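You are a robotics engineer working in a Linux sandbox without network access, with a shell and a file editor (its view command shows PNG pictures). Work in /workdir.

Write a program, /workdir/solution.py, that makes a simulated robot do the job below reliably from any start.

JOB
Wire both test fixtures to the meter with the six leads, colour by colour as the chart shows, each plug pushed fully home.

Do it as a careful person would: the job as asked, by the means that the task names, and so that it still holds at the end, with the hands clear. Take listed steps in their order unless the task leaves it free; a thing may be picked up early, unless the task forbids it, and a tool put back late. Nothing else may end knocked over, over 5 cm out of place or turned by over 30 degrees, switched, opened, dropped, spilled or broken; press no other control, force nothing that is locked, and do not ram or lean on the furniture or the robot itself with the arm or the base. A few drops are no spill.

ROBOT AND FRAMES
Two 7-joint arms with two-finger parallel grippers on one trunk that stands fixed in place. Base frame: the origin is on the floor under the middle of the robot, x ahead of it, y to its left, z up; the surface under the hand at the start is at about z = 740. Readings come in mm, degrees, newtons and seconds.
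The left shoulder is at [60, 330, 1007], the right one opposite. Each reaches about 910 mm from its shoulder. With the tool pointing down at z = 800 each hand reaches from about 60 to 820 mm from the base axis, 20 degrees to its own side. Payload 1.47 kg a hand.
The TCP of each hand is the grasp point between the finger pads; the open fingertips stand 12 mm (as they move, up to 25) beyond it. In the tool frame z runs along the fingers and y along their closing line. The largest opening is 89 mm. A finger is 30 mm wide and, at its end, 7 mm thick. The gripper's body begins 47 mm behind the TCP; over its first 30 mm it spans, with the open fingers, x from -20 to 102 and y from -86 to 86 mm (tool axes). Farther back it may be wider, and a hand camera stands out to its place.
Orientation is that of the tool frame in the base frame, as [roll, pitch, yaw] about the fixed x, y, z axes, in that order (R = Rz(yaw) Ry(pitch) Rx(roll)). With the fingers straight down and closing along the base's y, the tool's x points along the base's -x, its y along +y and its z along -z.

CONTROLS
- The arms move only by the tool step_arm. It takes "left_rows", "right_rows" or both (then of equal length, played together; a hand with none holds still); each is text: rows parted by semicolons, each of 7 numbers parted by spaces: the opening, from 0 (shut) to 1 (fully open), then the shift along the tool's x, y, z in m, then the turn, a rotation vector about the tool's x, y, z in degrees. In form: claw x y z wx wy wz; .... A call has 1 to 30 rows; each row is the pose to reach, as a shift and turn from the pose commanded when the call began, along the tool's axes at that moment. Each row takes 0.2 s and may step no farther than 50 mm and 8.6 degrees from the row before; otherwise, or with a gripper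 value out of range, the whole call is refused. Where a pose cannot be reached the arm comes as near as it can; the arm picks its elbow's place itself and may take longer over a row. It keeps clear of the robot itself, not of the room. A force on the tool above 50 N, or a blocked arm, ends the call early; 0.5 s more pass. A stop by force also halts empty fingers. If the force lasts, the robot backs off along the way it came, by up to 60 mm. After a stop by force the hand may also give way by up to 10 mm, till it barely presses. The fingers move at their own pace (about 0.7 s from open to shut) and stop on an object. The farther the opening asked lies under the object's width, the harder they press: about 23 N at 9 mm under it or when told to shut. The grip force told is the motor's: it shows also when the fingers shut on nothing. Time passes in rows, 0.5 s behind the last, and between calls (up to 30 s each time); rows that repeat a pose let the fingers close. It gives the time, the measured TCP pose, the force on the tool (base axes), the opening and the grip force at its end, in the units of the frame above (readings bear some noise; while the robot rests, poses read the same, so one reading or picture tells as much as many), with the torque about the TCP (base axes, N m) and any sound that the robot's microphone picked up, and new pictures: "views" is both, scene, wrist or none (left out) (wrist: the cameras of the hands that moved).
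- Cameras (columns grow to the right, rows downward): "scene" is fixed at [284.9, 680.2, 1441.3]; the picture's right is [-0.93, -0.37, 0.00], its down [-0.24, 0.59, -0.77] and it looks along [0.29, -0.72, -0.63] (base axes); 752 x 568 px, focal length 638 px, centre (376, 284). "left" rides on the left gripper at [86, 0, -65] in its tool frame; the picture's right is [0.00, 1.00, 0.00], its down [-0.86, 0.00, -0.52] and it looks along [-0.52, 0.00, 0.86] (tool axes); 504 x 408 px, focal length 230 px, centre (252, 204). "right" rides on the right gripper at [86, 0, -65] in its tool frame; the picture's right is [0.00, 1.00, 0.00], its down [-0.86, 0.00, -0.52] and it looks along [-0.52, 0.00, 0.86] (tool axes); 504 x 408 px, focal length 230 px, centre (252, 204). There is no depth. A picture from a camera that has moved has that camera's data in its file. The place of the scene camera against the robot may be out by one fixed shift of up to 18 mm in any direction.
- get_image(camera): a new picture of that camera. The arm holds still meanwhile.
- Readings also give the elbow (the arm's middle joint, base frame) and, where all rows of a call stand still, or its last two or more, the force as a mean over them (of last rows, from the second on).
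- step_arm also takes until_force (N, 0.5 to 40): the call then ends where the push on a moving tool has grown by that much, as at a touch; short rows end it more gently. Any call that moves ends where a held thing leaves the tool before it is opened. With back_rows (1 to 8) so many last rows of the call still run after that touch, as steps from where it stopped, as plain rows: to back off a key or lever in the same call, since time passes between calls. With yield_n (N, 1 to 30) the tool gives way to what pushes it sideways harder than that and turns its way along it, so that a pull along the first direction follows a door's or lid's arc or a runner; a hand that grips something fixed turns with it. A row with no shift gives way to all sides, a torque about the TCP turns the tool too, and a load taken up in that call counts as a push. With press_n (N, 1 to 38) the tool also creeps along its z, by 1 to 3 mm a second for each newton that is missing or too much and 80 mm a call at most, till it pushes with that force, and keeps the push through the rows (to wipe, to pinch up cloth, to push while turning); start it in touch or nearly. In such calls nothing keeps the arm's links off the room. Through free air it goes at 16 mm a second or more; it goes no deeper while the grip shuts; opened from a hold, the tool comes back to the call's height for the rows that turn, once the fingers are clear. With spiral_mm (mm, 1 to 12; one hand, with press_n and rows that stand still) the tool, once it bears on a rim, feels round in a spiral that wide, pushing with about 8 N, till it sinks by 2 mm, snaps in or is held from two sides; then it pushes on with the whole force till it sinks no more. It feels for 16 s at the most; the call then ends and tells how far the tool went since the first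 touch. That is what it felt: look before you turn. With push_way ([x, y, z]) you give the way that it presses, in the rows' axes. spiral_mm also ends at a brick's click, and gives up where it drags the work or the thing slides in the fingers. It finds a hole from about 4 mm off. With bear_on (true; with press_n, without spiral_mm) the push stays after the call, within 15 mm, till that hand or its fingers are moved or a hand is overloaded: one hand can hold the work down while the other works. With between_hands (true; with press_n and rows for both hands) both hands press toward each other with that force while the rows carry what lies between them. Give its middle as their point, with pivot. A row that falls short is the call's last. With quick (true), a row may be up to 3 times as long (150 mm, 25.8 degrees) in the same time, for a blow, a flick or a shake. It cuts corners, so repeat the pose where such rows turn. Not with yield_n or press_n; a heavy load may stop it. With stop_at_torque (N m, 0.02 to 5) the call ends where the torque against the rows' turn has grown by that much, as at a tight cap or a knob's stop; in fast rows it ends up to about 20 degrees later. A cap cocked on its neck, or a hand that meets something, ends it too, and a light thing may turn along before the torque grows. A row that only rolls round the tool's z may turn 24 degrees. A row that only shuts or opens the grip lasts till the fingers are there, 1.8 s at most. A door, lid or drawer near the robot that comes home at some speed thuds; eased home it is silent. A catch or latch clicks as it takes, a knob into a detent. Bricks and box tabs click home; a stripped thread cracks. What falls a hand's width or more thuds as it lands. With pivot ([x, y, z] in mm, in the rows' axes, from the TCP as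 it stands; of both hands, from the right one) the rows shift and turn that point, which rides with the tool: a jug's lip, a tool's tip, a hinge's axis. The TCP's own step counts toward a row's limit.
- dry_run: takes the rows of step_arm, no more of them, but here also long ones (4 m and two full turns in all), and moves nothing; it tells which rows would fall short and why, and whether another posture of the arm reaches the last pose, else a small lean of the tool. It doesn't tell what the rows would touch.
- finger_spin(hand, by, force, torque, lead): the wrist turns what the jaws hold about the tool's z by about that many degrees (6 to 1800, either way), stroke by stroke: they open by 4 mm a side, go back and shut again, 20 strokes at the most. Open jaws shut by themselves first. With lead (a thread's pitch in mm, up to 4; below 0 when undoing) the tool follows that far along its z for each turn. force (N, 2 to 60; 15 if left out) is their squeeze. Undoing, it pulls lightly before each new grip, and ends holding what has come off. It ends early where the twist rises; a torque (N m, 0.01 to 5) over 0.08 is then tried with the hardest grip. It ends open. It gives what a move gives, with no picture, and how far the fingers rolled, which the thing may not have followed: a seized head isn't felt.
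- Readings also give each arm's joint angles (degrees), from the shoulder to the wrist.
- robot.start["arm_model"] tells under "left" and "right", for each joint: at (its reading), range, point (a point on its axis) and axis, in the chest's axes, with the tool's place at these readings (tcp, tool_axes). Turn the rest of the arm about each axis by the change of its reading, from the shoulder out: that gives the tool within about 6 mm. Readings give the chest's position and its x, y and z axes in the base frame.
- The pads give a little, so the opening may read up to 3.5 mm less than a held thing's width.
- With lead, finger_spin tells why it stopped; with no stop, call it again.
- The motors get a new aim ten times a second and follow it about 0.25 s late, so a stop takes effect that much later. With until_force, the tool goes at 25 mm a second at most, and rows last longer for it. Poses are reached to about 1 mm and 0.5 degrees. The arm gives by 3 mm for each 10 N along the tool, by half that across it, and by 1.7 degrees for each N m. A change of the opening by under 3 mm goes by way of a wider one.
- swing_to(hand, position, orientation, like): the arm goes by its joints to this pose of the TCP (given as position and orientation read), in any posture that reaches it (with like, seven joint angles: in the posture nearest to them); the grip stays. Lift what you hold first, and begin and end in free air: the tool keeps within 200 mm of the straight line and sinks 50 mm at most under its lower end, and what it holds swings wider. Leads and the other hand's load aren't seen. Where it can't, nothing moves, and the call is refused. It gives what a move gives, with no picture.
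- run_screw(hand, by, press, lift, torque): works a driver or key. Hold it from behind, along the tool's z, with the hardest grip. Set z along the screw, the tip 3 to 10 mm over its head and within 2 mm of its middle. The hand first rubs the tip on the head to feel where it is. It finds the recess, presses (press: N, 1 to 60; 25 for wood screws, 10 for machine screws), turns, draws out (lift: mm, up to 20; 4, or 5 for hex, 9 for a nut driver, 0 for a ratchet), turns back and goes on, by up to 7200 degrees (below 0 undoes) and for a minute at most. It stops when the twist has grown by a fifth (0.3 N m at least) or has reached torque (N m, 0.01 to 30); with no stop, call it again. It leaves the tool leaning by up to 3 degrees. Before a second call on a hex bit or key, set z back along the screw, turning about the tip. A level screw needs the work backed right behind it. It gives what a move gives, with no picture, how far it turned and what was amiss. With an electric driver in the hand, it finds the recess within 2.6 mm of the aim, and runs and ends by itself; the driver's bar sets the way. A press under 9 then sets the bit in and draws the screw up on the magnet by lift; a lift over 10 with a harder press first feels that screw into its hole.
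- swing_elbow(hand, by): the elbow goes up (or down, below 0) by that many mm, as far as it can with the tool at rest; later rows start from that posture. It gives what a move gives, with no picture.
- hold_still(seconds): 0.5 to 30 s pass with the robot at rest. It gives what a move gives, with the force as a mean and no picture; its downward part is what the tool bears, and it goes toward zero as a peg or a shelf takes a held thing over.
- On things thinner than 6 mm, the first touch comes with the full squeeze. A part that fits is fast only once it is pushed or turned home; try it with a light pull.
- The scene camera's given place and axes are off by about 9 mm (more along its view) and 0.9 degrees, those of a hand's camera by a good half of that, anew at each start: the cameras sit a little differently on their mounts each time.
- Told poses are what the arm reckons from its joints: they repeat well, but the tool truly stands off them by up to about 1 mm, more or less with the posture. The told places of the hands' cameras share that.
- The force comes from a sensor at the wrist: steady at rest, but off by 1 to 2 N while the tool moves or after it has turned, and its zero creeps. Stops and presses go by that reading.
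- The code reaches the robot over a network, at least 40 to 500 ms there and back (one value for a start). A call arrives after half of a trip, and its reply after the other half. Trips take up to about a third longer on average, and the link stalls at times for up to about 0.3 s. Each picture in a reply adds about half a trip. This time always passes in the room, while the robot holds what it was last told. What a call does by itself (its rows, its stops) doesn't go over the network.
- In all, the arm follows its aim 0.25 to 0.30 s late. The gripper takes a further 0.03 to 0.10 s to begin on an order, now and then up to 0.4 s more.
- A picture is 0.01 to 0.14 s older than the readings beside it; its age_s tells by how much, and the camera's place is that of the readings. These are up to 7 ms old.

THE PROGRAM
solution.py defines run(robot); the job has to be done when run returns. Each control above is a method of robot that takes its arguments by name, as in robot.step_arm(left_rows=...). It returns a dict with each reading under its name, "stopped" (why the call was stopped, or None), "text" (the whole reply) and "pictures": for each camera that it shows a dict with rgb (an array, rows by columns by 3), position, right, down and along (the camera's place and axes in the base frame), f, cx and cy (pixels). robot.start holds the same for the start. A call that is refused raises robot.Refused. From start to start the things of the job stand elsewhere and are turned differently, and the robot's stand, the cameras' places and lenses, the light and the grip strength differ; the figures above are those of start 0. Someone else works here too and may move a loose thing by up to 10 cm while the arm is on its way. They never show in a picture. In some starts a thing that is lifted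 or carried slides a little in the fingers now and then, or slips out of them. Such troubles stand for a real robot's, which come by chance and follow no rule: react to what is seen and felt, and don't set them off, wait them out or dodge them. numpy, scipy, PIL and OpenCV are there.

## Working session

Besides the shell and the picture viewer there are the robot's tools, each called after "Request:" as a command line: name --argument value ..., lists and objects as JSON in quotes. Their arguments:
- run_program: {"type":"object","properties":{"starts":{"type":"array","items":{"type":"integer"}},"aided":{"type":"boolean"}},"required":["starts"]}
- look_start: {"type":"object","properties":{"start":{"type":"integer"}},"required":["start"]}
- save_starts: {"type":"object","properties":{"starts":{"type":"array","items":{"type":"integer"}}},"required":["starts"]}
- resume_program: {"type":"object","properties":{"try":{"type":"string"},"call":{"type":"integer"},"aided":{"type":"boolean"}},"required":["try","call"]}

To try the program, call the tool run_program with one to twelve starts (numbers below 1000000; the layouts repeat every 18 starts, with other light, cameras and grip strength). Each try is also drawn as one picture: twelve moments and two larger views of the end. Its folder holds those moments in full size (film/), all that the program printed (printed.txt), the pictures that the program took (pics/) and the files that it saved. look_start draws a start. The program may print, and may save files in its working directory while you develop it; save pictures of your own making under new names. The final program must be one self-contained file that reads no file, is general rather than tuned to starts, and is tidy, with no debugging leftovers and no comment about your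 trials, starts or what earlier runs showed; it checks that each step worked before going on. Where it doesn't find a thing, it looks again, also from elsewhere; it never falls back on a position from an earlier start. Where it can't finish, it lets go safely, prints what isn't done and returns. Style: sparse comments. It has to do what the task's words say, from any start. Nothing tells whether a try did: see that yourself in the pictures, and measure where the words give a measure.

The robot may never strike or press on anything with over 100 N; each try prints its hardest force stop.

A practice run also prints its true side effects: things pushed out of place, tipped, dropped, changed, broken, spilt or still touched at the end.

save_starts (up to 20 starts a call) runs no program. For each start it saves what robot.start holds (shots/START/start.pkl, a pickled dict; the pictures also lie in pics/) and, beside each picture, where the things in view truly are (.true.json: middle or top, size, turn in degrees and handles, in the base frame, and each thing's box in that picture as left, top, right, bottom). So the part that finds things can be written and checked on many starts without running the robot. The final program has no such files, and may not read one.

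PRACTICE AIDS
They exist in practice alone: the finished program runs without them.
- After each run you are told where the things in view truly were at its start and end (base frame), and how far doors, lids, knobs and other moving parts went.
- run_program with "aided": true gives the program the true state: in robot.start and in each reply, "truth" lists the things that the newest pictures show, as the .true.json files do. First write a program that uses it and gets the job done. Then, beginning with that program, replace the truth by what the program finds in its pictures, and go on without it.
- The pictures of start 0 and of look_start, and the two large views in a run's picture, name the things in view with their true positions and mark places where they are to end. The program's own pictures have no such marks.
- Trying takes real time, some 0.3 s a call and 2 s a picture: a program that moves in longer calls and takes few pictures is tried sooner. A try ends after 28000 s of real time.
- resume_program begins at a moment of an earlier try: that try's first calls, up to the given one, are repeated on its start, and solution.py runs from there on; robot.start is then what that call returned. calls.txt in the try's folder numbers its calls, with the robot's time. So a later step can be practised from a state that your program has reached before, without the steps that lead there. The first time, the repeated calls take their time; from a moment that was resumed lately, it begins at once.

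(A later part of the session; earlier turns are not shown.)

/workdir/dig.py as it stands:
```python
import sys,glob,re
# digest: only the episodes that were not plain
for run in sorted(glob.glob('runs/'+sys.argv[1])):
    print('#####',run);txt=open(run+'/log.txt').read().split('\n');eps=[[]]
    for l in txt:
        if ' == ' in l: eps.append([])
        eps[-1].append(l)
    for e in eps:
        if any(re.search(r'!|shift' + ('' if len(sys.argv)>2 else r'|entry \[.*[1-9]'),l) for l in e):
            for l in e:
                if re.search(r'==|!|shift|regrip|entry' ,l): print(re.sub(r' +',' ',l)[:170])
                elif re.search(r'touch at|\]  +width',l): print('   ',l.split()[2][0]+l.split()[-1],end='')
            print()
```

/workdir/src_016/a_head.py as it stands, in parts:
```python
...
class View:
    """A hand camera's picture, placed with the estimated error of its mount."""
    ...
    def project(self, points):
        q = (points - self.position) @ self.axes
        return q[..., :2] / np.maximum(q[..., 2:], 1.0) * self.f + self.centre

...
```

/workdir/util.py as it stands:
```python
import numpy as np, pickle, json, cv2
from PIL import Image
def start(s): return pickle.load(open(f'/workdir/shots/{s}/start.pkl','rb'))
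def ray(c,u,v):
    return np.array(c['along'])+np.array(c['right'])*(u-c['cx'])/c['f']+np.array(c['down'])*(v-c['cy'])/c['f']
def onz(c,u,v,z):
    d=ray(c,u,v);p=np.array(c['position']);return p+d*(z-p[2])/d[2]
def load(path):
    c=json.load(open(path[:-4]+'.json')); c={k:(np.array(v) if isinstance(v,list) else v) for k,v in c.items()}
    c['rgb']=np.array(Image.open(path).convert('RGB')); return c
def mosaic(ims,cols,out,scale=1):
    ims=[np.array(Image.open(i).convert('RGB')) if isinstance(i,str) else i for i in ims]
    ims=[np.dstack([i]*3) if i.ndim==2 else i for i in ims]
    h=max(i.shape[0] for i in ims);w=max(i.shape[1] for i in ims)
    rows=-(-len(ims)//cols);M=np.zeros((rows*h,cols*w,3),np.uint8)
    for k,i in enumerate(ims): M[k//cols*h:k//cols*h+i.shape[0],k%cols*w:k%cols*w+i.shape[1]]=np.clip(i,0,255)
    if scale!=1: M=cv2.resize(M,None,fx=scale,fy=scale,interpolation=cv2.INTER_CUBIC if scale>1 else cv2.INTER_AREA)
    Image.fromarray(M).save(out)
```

View /workdir/tmp/a.png

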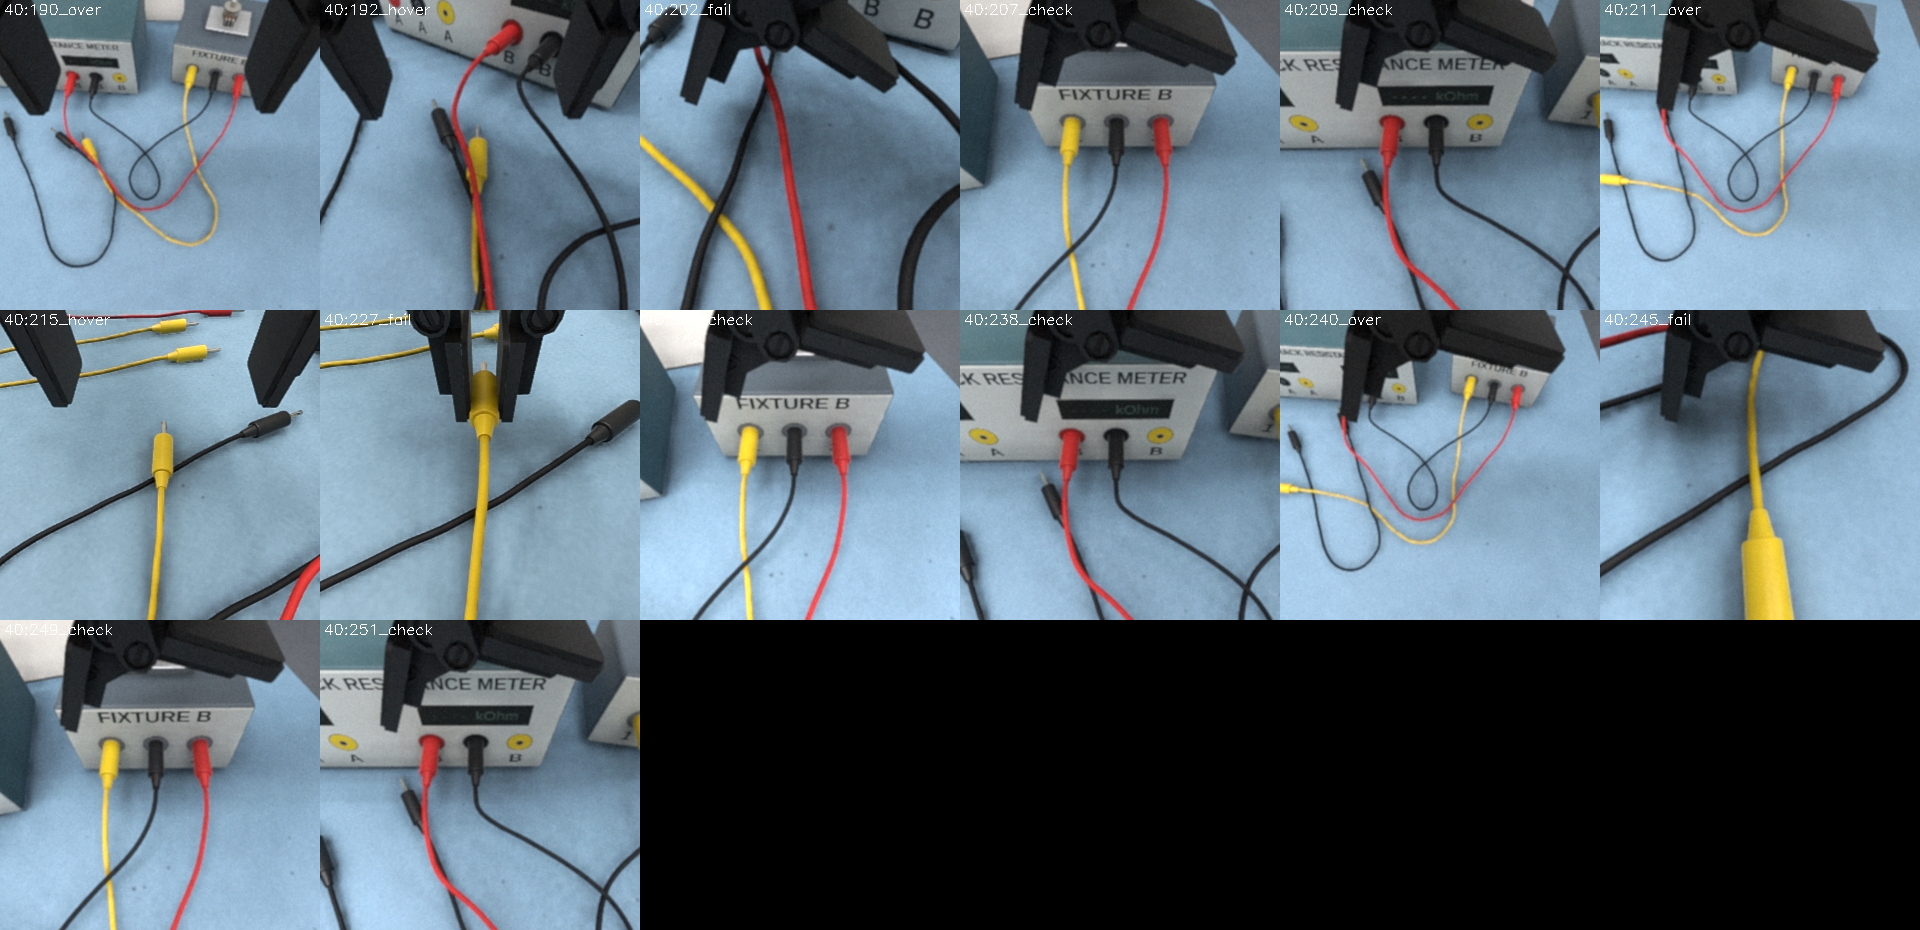

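```bash
cd /workdir && awk '$1>=193 && $1<=205' runs/016_start40/joints.txt; sed -n 196,204p runs/016_start40/calls.txt; cat > solution.py <<'E'
def run(robot):
    print(robot.start["text"][:900])
    robot.get_image(camera="right")
    r = robot.step_arm(right_rows="0 0 0 0 0 0 0", views="wrist")
    print(r["text"][:1200])
    r = robot.step_arm(right_rows="1 0 0 -0.03 0 0 0;1 0 0 -0.06 0 0 0;1 0 0 -0.06 0 0 0;1 0 0 -0.06 0 0 0", views="wrist")
    print(r["right_width"], r["right_grip_force"])
E
```

```text
193 357 r 502 -77 793 28 6 | -40 54 79 120 -66 60 -135 | 0
194 359 r 502 -77 757 28 6 | -37 56 74 120 -70 57 -133 | 0
195 362 r 489 -54 757 28 6 | -33 56 73 120 -70 57 -130 | 1
196 364 r 489 -53 743 28 6 | -32 56 71 120 -72 55 -129 | 6
197 365 r 489 -53 744 28 6 | -32 56 71 120 -72 55 -130 | 1
198 367 r 508 -44 744 28 6 | -29 58 70 115 -71 56 -131 | 0
199 368 r 507 -44 743 28 6 | -29 58 70 115 -71 56 -131 | 7
200 369 r 507 -44 744 28 6 | -29 58 70 115 -70 57 -132 | 1
204 384 r 509 -46 940 28 5 | -38 46 92 106 -50 75 -142 | 2
205 386 r 452 -99 958 0 0 | -55 41 103 116 -40 79 -118 | 1
196 364.1 s step_arm
197 364.9 s step_arm
198 367.1 s step_arm
199 368.2 s step_arm
200 369.1 s step_arm
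201 370.1 s step_arm
202 370.2 s get_image
203 375.8 s step_arm
204 384.2 s step_arm
```

Request:
resume_program --try "016_start40" --call 200

```text
start 40: the program ran to its end; ended at 372 s after 3 calls; force stops 0; side effects: red test lead b is still touched; picture: runs/017_start40/film.png
truly, at the start (base frame, mm): red test lead middle [433.0, 331.0, 743.0]; red plug middle [567.0, 359.0, 746.0], turned -92.0 degrees; red plug middle [565.0, 295.0, 746.0], turned -92.0 degrees; black test lead middle [425.0, 57.0, 743.0]; black plug middle [561.0, 89.0, 746.0], turned -90.0 degrees; black plug middle [553.0, 29.0, 746.0], turned -87.0 degrees; yellow test lead middle [375.0, 201.0, 743.0]; yellow plug middle [499.0, 256.0, 746.0], turned -79.0 degrees; yellow plug middle [511.0, 193.0, 746.0], turned -79.0 degrees; yellow test lead middle [424.0, -17.0, 743.0]; yellow plug middle [559.0, -18.0, 746.0], turned -101.0 degrees; yellow plug middle [546.0, -82.0, 746.0], turned -108.0 degrees; black test lead middle [410.0, -406.0, 743.0]; black plug middle [511.0, -314.0, 746.0], turned -61.0 degrees; black plug middle [541.0, -370.0, 746.0], turned -61.0 degrees; red test lead middle [374.0, -206.0, 743.0]
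truly, at the end (base frame, mm): red test lead middle [433.0, 331.0, 743.0]; red plug middle [567.0, 359.0, 746.0], turned -92.0 degrees; red plug middle [565.0, 295.0, 746.0], turned -92.0 degrees; black test lead middle [442.0, -18.0, 744.0]; black plug middle [554.0, 89.0, 747.0], turned -62.0 degrees; black plug middle [554.0, 5.0, 747.0], turned -46.0 degrees; yellow test lead middle [375.0, 201.0, 743.0]; yellow plug middle [499.0, 256.0, 746.0], turned -79.0 degrees; yellow plug middle [511.0, 193.0, 746.0], turned -79.0 degrees; yellow test lead middle [462.0, -149.0, 751.0]; yellow plug middle [537.0, -32.0, 747.0], turned -66.0 degrees; yellow plug middle [620.0, -195.0, 782.0], turned -105.0 degrees; black test lead middle [508.0, -129.0, 764.0]; black plug middle [606.0, -49.0, 782.0], turned -95.0 degrees; red test lead middle [501.0, -100.0, 796.0]; red plug middle [608.0, -13.0, 782.0], turned -95.0 degrees
clock: 369.1
left_position: [380.0, 399.9, 1056.1]
left_orientation: [179.9, 0.0, -150.0]
left_ft_force: [0.2, 0.4, 0.1]
left_moment: [-0.06, 0.03, 0.0]
left_width: 88.8
left_grip_force: 0.1
left_joint angles: [-116.1, 56.1, 133.0, 126.6, -37.7, 97.1, -122.4]
left_elbow: [-4.1, 547.0, 1200.0]
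right_position: [505.2, -44.8, 767.5]
right_orientation: [179.7, 5.5, -152.2]
right_ft_force: [-0.1, -0.3, 0.1]
right_moment: [0.04, 0.0, 0.01]
right_width: 21.2
right_grip_force: 0.0
right_joint angles: [-29.1, 58.0, 69.9, 114.8, -70.1, 56.9, -132.0]
right_elbow: [309.0, -412.0, 1147.0]
right joints allow a turn about the tool's z of: [360.0, -40.0]
chest position: [0.2, -0.1, 1007.1]
chest axes: [[1.0, 0.0, 0.0], [0.0, 1.0, 0.0], [0.0, 0.0, 1.0]]
clock: 370.4
left_position: [380.0, 400.0, 1056.1]
left_orientation: [179.9, 0.0, -150.0]
left_ft_force: [0.4, 0.4, 0.1]
left_mean force: [0.23, 0.32, 0.1]
left_moment: [-0.04, 0.06, 0.0]
left_width: 88.8
left_grip_force: 0.0
left_joint angles: [-116.1, 56.0, 133.0, 126.6, -37.7, 97.1, -122.4]
left_elbow: [-4.1, 547.0, 1200.0]
right_position: [505.3, -44.9, 767.6]
right_orientation: [179.7, 5.5, -152.3]
right_ft_force: [-0.2, -0.2, 0.0]
right_mean force: [-0.18, -0.23, 0.04]
right_moment: [0.01, -0.02, 0.0]
right_width: 12.8
right_grip_force: 28.3
right_joint angles: [-29.1, 58.0, 69.9, 114.8, -70.1, 56.9, -132.0]
right_elbow: [309.0, -412.0, 1147.0]
right joints allow a turn about the tool's z of: [360.0, -40.0]
chest position: [0.2, -0.1, 1007.1]
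chest axes: [[1.0, 0.0, 0.0], [0.0, 1.0, 0.0], [0.0, 0.0, 1.0]]
88.5 0.0
```

```bash
cd /workdir && cat > solution.py <<'E'
def run(robot):
    print([l for l in robot.start["text"].split("\n") if not l.startswith(("left", "chest"))])
    robot.get_image(camera="right")
    r = robot.step_arm(right_rows="1 0 0 -0.03 0 0 0;1 0 0 -0.06 0 0 0;1 0 0 -0.06 0 0 0;1 0 0 -0.06 0 0 0", views="both")
    print(r["right_width"], r["right_grip_force"])
E
```

```text
(no output)
```

Request:
resume_program --try "016_start40" --call 201

```text
start 40: the program ran to its end; ended at 372 s after 2 calls; force stops 1, the hardest at 50 N; side effects: none; picture: runs/018_start40/film.png
truly, at the start (base frame, mm): red test lead middle [433.0, 331.0, 743.0]; red plug middle [567.0, 359.0, 746.0], turned -92.0 degrees; red plug middle [565.0, 295.0, 746.0], turned -92.0 degrees; black test lead middle [425.0, 57.0, 743.0]; black plug middle [561.0, 89.0, 746.0], turned -90.0 degrees; black plug middle [553.0, 29.0, 746.0], turned -87.0 degrees; yellow test lead middle [375.0, 201.0, 743.0]; yellow plug middle [499.0, 256.0, 746.0], turned -79.0 degrees; yellow plug middle [511.0, 193.0, 746.0], turned -79.0 degrees; yellow test lead middle [424.0, -17.0, 743.0]; yellow plug middle [559.0, -18.0, 746.0], turned -101.0 degrees; yellow plug middle [546.0, -82.0, 746.0], turned -108.0 degrees; black test lead middle [410.0, -406.0, 743.0]; black plug middle [511.0, -314.0, 746.0], turned -61.0 degrees; black plug middle [541.0, -370.0, 746.0], turned -61.0 degrees; red test lead middle [374.0, -206.0, 743.0]
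truly, at the end (base frame, mm): red test lead middle [433.0, 331.0, 743.0]; red plug middle [567.0, 359.0, 746.0], turned -92.0 degrees; red plug middle [565.0, 295.0, 746.0], turned -92.0 degrees; black test lead middle [446.0, -3.0, 743.0]; black plug middle [553.0, 87.0, 747.0], turned -70.0 degrees; black plug middle [583.0, 9.0, 747.0], turned -65.0 degrees; yellow test lead middle [375.0, 201.0, 743.0]; yellow plug middle [499.0, 256.0, 746.0], turned -79.0 degrees; yellow plug middle [511.0, 193.0, 746.0], turned -79.0 degrees; yellow test lead middle [462.0, -120.0, 751.0]; yellow plug middle [466.0, 65.0, 750.0], turned -7.0 degrees; yellow plug middle [620.0, -195.0, 782.0], turned -105.0 degrees; black test lead middle [508.0, -129.0, 765.0]; black plug middle [606.0, -49.0, 782.0], turned -95.0 degrees; red test lead middle [491.0, -126.0, 761.0]; red plug middle [609.0, -13.0, 782.0], turned -95.0 degrees
['clock: 370.1', 'right_position: [507.1, -44.8, 770.7]', 'right_orientation: [-179.6, 5.6, -152.2]', 'right_ft_force: [-0.4, 0.2, 0.0]', 'right_mean force: [1.42, -4.51, 1.97]', 'right_moment: [0.0, -0.04, -0.01]', 'right_width: 0.0', 'right_grip_force: 0.0', 'right_joint angles: [-28.8, 57.5, 70.0, 114.5, -70.1, 57.4, -131.9]', 'right_elbow: [308.9, -410.0, 1148.9]', "right joints allow a turn about the tool's z of: [360.0, -40.0]", 'stops so far: 1, the hardest at 50 N', 'stopped in row 1 (right hand): the force on the tool passed its limit at 50 N (the readings are from after the stop); the commanded pose is now the measured one']
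0.0 0.0
```

```bash
cd /workdir && ls runs/018_start40/pics runs/018_start40/film | head -30; python3 - <<'E'
from dev import *
f=sorted(glob.glob('runs/018_start40/pics/*scene.png'))[-1]
c=load(f);v=View(c,np.zeros(6),None,None,0)
u=v.project(np.array([500,-47,850.])).astype(int);print(u)
im=v.rgb[u[1]-80:u[1]+80,u[0]-100:u[0]+100]
im=cv2.resize(255*(im/255)**.6,None,fx=4,fy=4,interpolation=cv2.INTER_CUBIC).clip(0,255).astype(np.uint8)
w=load(sorted(glob.glob('runs/018_start40/pics/*right.png'))[-1])['rgb'][::-1,::-1]
w=cv2.resize((255*(w/255)**.6).astype(np.uint8),(800,640))
mosaic([im,w],2,'tmp/a.png',.9)
E
```

```text
runs/018_start40/film:
00_368s.png
01_368s.png
02_368s.png
03_372s.png
04_372s.png
05_372s.png
06_372s.png
07_372s.png
08_372s.png
09_372s.png
10_372s.png
11_372s.png

runs/018_start40/pics:
237_right.json
237_right.png
238_right.json
238_right.png
238_scene.json
238_scene.png
[322 286]
```

View /workdir/tmp/a.png

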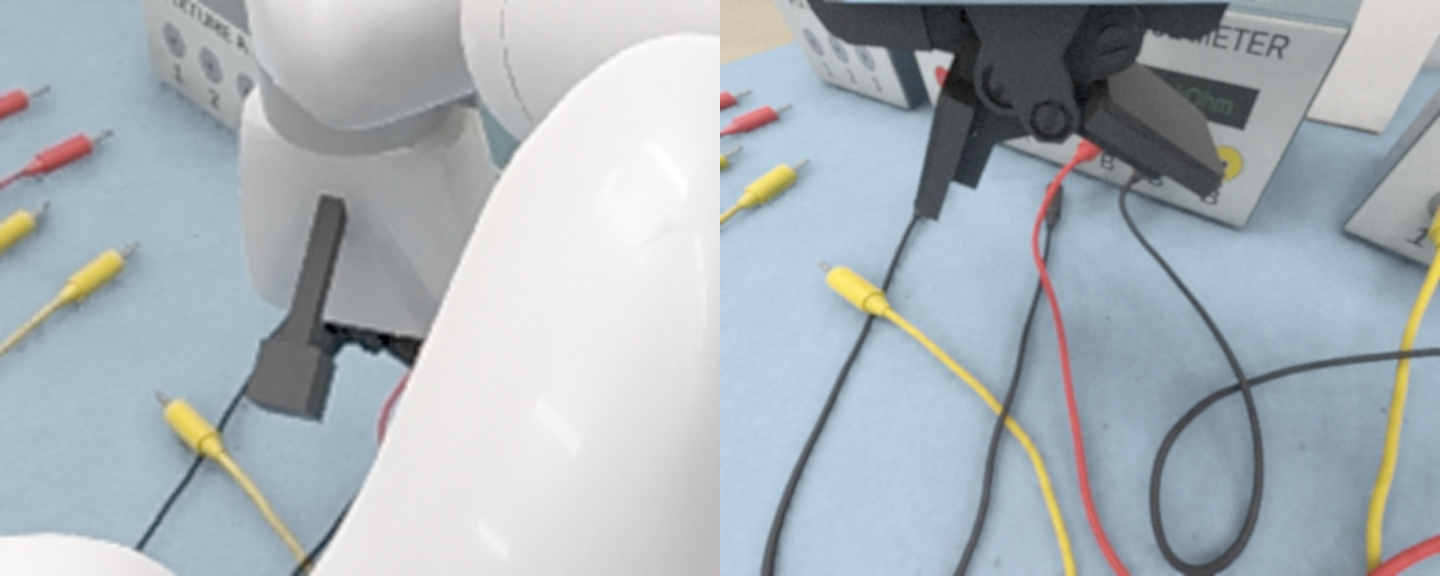

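```bash
cd /workdir && cat > solution.py <<'E'
def run(robot):
    out = []
    for k in range(60):
        r = robot.step_arm(right_rows="0.0000 0 0 0 0 0 0")
        out.append((r["right_width"], r["right_grip_force"]))
        if r["stopped"]:
            print(k, r["stopped"])
            break
        robot.step_arm(right_rows="0.236 0 0 0 0 0 0")
    print(out[:6], out[-3:])
E
```

```text
(no output)
```

Request:
resume_program --try "016_start40" --call 200

```text
start 40: the program ran to its end; ended at 370 s after 1 calls; force stops 1, the hardest at 50 N; side effects: none; picture: runs/019_start40/film.png
truly, at the start (base frame, mm): red test lead middle [433.0, 331.0, 743.0]; red plug middle [567.0, 359.0, 746.0], turned -92.0 degrees; red plug middle [565.0, 295.0, 746.0], turned -92.0 degrees; black test lead middle [425.0, 57.0, 743.0]; black plug middle [561.0, 89.0, 746.0], turned -90.0 degrees; black plug middle [553.0, 29.0, 746.0], turned -87.0 degrees; yellow test lead middle [375.0, 201.0, 743.0]; yellow plug middle [499.0, 256.0, 746.0], turned -79.0 degrees; yellow plug middle [511.0, 193.0, 746.0], turned -79.0 degrees; yellow test lead middle [424.0, -17.0, 743.0]; yellow plug middle [559.0, -18.0, 746.0], turned -101.0 degrees; yellow plug middle [546.0, -82.0, 746.0], turned -108.0 degrees; black test lead middle [410.0, -406.0, 743.0]; black plug middle [511.0, -314.0, 746.0], turned -61.0 degrees; black plug middle [541.0, -370.0, 746.0], turned -61.0 degrees; red test lead middle [374.0, -206.0, 743.0]
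truly, at the end (base frame, mm): red test lead middle [433.0, 331.0, 743.0]; red plug middle [567.0, 359.0, 746.0], turned -92.0 degrees; red plug middle [565.0, 295.0, 746.0], turned -92.0 degrees; black test lead middle [446.0, -3.0, 743.0]; black plug middle [553.0, 87.0, 747.0], turned -70.0 degrees; yellow test lead middle [375.0, 201.0, 743.0]; yellow plug middle [499.0, 256.0, 746.0], turned -79.0 degrees; yellow plug middle [511.0, 193.0, 746.0], turned -79.0 degrees; yellow test lead middle [462.0, -120.0, 751.0]; yellow plug middle [466.0, 65.0, 750.0], turned -7.0 degrees; black test lead middle [508.0, -129.0, 765.0]; black plug middle [606.0, -49.0, 782.0], turned -95.0 degrees; red test lead middle [491.0, -126.0, 761.0]; bridge meter middle [691.0, 16.0, 794.0], turned -95.0 degrees; right test fixture middle [680.0, -249.0, 806.0], turned -105.0 degrees; left test fixture middle [703.0, 258.0, 806.0], turned -93.0 degrees
0 stopped in row 1 (right hand): the force on the tool passed its limit at 50 N (the readings are from after the stop); the commanded pose is now the measured one
[(0.0, 0.2)] [(0.0, 0.2)]
```

```bash
cd /workdir && python3 - <<'E'
from dev import *
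ims=[load(f)['rgb'][::-1,::-1][40:360,92:-92] for f in sorted(glob.glob('runs/017_start40/pics/*right.png'))]
mosaic([(255*(w/255)**.7).astype(np.uint8) for w in ims],3,'tmp/a.png',1.5)
E
```

```text
(no output)
```

View /workdir/tmp/a.png

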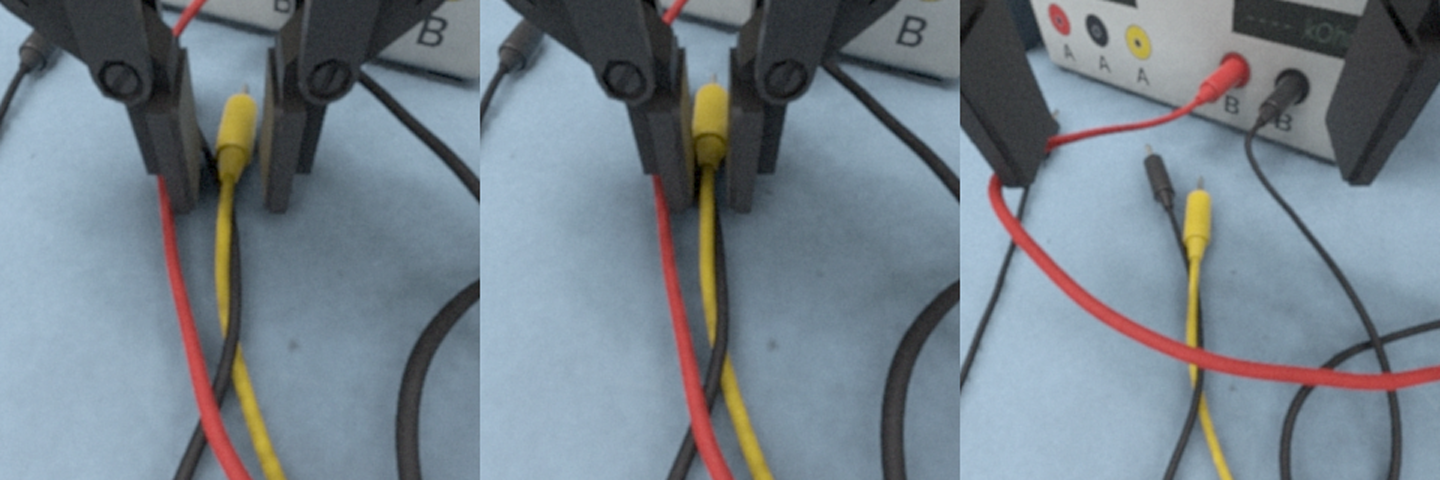

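```bash
cd /workdir && cat > solution.py <<'E'
import random
def run(robot):
    out = []
    random.seed(1)
    robot.get_image(camera="right")
    for k in range(150):
        r = robot.step_arm(right_rows="0.0000 0 0 0 0 0 0")
        out.append(r["right_width"])
        if r["stopped"]:
            print(k, r["stopped"])
            break
        robot.step_arm(right_rows="0.236 0 0 0 0 0 0")
        if k % 2:
            d = random.choice([-0.006, 0.006])
            robot.step_arm(right_rows=f"0.236 0 {d} 0 0 0 0;0.236 0 {d} 0 0 0 0;0.236 0 0 0 0 0 0")
    print(len(out), out[::8])
    robot.get_image(camera="right")
E
```

```text
(no output)
```

Request:
resume_program --try "016_start40" --call 200

```text
start 40: the program ran to its end; ended at 783 s after 377 calls; force stops 0; side effects: red test lead b is still touched; picture: runs/020_start40/film.png
truly, at the start (base frame, mm): red test lead middle [433.0, 331.0, 743.0]; red plug middle [567.0, 359.0, 746.0], turned -92.0 degrees; red plug middle [565.0, 295.0, 746.0], turned -92.0 degrees; black test lead middle [425.0, 57.0, 743.0]; black plug middle [561.0, 89.0, 746.0], turned -90.0 degrees; black plug middle [553.0, 29.0, 746.0], turned -87.0 degrees; yellow test lead middle [375.0, 201.0, 743.0]; yellow plug middle [499.0, 256.0, 746.0], turned -79.0 degrees; yellow plug middle [511.0, 193.0, 746.0], turned -79.0 degrees; yellow test lead middle [424.0, -17.0, 743.0]; yellow plug middle [559.0, -18.0, 746.0], turned -101.0 degrees; yellow plug middle [546.0, -82.0, 746.0], turned -108.0 degrees; black test lead middle [410.0, -406.0, 743.0]; black plug middle [511.0, -314.0, 746.0], turned -61.0 degrees; black plug middle [541.0, -370.0, 746.0], turned -61.0 degrees; red test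 lead middle [374.0, -206.0, 743.0]
truly, at the end (base frame, mm): red test lead middle [433.0, 331.0, 743.0]; red plug middle [567.0, 359.0, 746.0], turned -92.0 degrees; red plug middle [565.0, 295.0, 746.0], turned -92.0 degrees; black test lead middle [454.0, -25.0, 743.0]; black plug middle [553.0, 88.0, 747.0], turned -57.0 degrees; black plug middle [568.0, 16.0, 747.0], turned -43.0 degrees; yellow test lead middle [375.0, 201.0, 743.0]; yellow plug middle [499.0, 256.0, 746.0], turned -79.0 degrees; yellow plug middle [511.0, 193.0, 746.0], turned -79.0 degrees; yellow test lead middle [468.0, -134.0, 751.0]; yellow plug middle [557.0, -19.0, 747.0], turned -66.0 degrees; black test lead middle [508.0, -129.0, 765.0]; red test lead middle [493.0, -117.0, 760.0]; red plug middle [609.0, -13.0, 782.0], turned -95.0 degrees; bridge meter middle [691.0, 16.0, 794.0], turned -95.0 degrees; right test fixture middle [680.0, -249.0, 806.0], turned -105.0 degrees
150 [12.8, 2.8, 2.8, 2.8, 2.8, 2.8, 2.8, 2.8, 2.8, 2.8, 2.8, 2.8, 2.8, 2.8, 2.8, 2.8, 2.8, 2.8, 2.8]
```

```bash
cd /workdir && for s in 36 37 46 48 51 52 100 20002; do python3 dig.py "016_start$s" x | cut -c1-140 | grep -v '^$' | grep -v '!move.*err [34]\.' | sed -E 's/ 74[0-9]\.[0-9]\]/]/; s/ plug at//; s/ behind//; s/the fingers //' | tr '\n' ' ' | sed -E 's/\[[0-9]+ [0-9]+\] ([^=])/\1/g; s/ +/ /g; s/(\[[0-9]+) [0-9]+\] ==/\n\1]/g'; echo; done | cut -c1-330
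```

```text
##### runs/016_start36 
[247] red meter A [735.8 325. 746. ] 25.0 shift: left hold 65, skew 0 tilt 1 room 23.2, by [-70.9 -36.2 0. ] yaw 25 turn -3 t1.2 w2.6 
[287] red meter A [673.8 282.5 746. ] 30.0 shift: left hold 85, skew 0 tilt 1 room 4.9, by [-117.5 -42.8 0. ] yaw 20 turn 0 t1.4 w2.0 
##### runs/016_start37 
[191] black meter A [486.5 -77.5] -50.0 left tilt 6 skew 0 room 42.6 entry [0. 0.] t-0.3 w12.7!probe [ 2.9 0.1 -0.1] [-0.1 0.7 1.1] tilt 6 [-1. -0. 0.] 
[214] yellow meter A [468.8 25.2] -20.0 left tilt 6 skew 0 room -1.0 entry [-0. 9.] t-0.1 w12.7!probe [ 0.8 -0.6 1. ] [-1. 0.4 0.8] tilt 6 [-1. -0. 0.] 
##### runs/016_start46 
[98] red meter B [ 537.2 -220.5] 40.0 right tilt 6 skew 0 room -1.0 entry [-18. 27.] t6.4!SETBACK came down on something 
[132] red meter B [ 537. -217.2] 40.0 shift: right hold 80, skew 0 tilt 1 room -1.0, by [-147.2 85. 0. ] yaw 31 turn 0 t3.8!SETBACK came down on something 
[145] red meter B [ 536.2 -217.8] 40.0 right tilt 6 skew 0 room -1.0 entry [-18. 24.] t5.8!SETBACK came down on something 
[184] red meter B [ 541.2 -200.] 50.0 shift: right hold 145, skew 0 tilt 1 room 5.9, by [-61.1 22.2 0. ] yaw -66 turn 0 t0.5 w2.9 
[203] red meter B [ 503.3 -238.5] 10.0 right tilt 6 skew 0 room -1.0 entry None shift: right hold 100, skew 0 tilt 1 room 19.0, by [-50. 0. 0.] yaw -32 turn 0 t0.5 w3.2 
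##### runs/016_start48 
[32] yellow fixture B1 [ 556.8 -152.] -10.0 right tilt 6 skew 0 room 28.4 entry [0. 0.] t1.4 w12.7!slide -2.0 0.1 width 12.3 !probe [ 0.5 -0.2 0.4] [-0.9 0.1 0.9] tilt 6 [-1.1 -0.2 0. ] 
[198] black meter A [575. -39.] -35.0 left tilt 6 skew 0 room 41.2 entry [0. 0.] t1.5 w12.7!probe [ 2.1 -0.7 0.2] [-0.1 1.1 0.4] tilt 6 [-0.6 0.3 0. ] 
##### runs/016_start51 
[52] yellow fixture B1 [530.8 -59.2] 30.0 shift: right hold 95, skew 0 tilt 1 room -1.0, by [-140. 0. 0.] yaw 25 turn 0 t1.3 w2.0 
[90] black fixture B2 [ 430. -307.] -60.0 right tilt 6 skew 0 room 45.3 entry [0. 0.] t0.9 w12.9!probe [ 9.8 1.7 -0.2] [-2.3 1.8 -1.2] tilt 6 [-0.2 -0.3 0. ] 
##### runs/016_start52 
[51] yellow fixture B1 [ 544. -220.] -10.0 right tilt 6 skew 0 room 27.2 entry [0. 0.] t3.2 w13.1!probe [ 2.3 -0.6 0.1] [-0.4 0.4 1.4] tilt 6 [-1. 0.3 0. ] 
[131] yellow meter B [ 558.8 -148.] 20.0 right tilt 6 skew 0 room 5.2 entry [0. 0.] t3.4 w12.8!probe [1.4 0.6 0.3] [-0.2 -0.6 0.8] tilt 6 [-1.8 -0.1 0. ] 
##### runs/016_start100 
[52] red fixture B3 [ 564.2 -277.8] 25.0 right tilt 6 skew 0 room 5.3 entry [0. 0.] t0.9 w12.8!probe [ 1.7 -0.1 -0.6] [-1.2 -0.6 0. ] tilt 6 [-0.6 -0.1 0. ] 
[96] red meter B [ 537.8 -222.] 35.0 right tilt 6 skew 0 room -1.0 entry [-21. 24.] t7.0!SETBACK came down on something 
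[130] red meter B [ 539.5 -221.5] 40.0 shift: right hold 155, skew 0 tilt 1 room 2.7, by [-49.2 8.7 0. ] yaw 30 turn 0 t0.8 w2.8!snagged [ 360.6 -302. 827. ] [ 4. 0.5 -0.3] 
[173] black meter B [ 550.8 -309.] -30.0 right tilt 14 skew 0 room -1.0 entry None shift: right hold 170, skew 0 tilt 1 room 9.4, by [ 0. 65. 0.] yaw -3 turn 0 t1.0 w2.4 
[194] black meter B [ 480.8 -256.2] -15.0 right tilt 6 skew 0 room -1.0 entry [-15. 30.] t4.0 t2.9 w13.2!probe [5.1 0.7 0.1] [-0.4 -0.1 0.9] tilt 6 [-0.6 -0.4 0. ] !push again [-26.4 -0.8 0.4] [-3.4 -0.5 0.2] snap 
##### runs/016_start20002 
[92] yellow meter B [567.5 -15.2] -15.0 shift: right hold 215, skew 0 tilt 1 room 8.3, by [ 24.3 -137.9 0. ] yaw -77 turn 0 t0.5 w2.3 
[111] yellow meter B [520.8 -39.2] 30.0 right tilt 6 skew 0 room -1.0 entry [ 0. -24.] t10.8!SETBACK came down on something 
[145] yellow meter B [520.5 -38.8] 30.0 shift: right hold 165, skew 0 tilt 1 room 4.6, by [-25. -43.3 0. ] yaw 55 turn 0 t0.5 w2.0 
[166] yellow meter B [488.5 -75.5] 30.0 right tilt 6 skew 0 room -1.0 entry [ 3. -15.] t11.1!SETBACK came down on something 
[183] yellow meter B [489.2 -74.8] 30.0 shift: right hold 145, skew 0 tilt 1 room 3.3, by [-25. -43.3 0. ] yaw 50 turn 0 t0.3 w2.0 
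[202] yellow meter B [ 461.2 -116.] 30.0 right tilt 6 skew 0 room -1.0 entry [ 3. -15.] t10.9!SETBACK came down on something 
[236] yellow meter B [ 465.8 -110.5] 15.0 shift: right hold 140, skew 0 tilt 1 room 52.5, by [ 24.3 -137.9 0. ] yaw -121 turn 0 t0.5 w2.9 
[255] yellow meter B [ 441.5 -223.5] 50.0 left tilt 6 skew 0 room -1.0 entry [21. -3.] t2.6 t1.7 w12.8!slide -2.5 -0.2 width 12.8 
```

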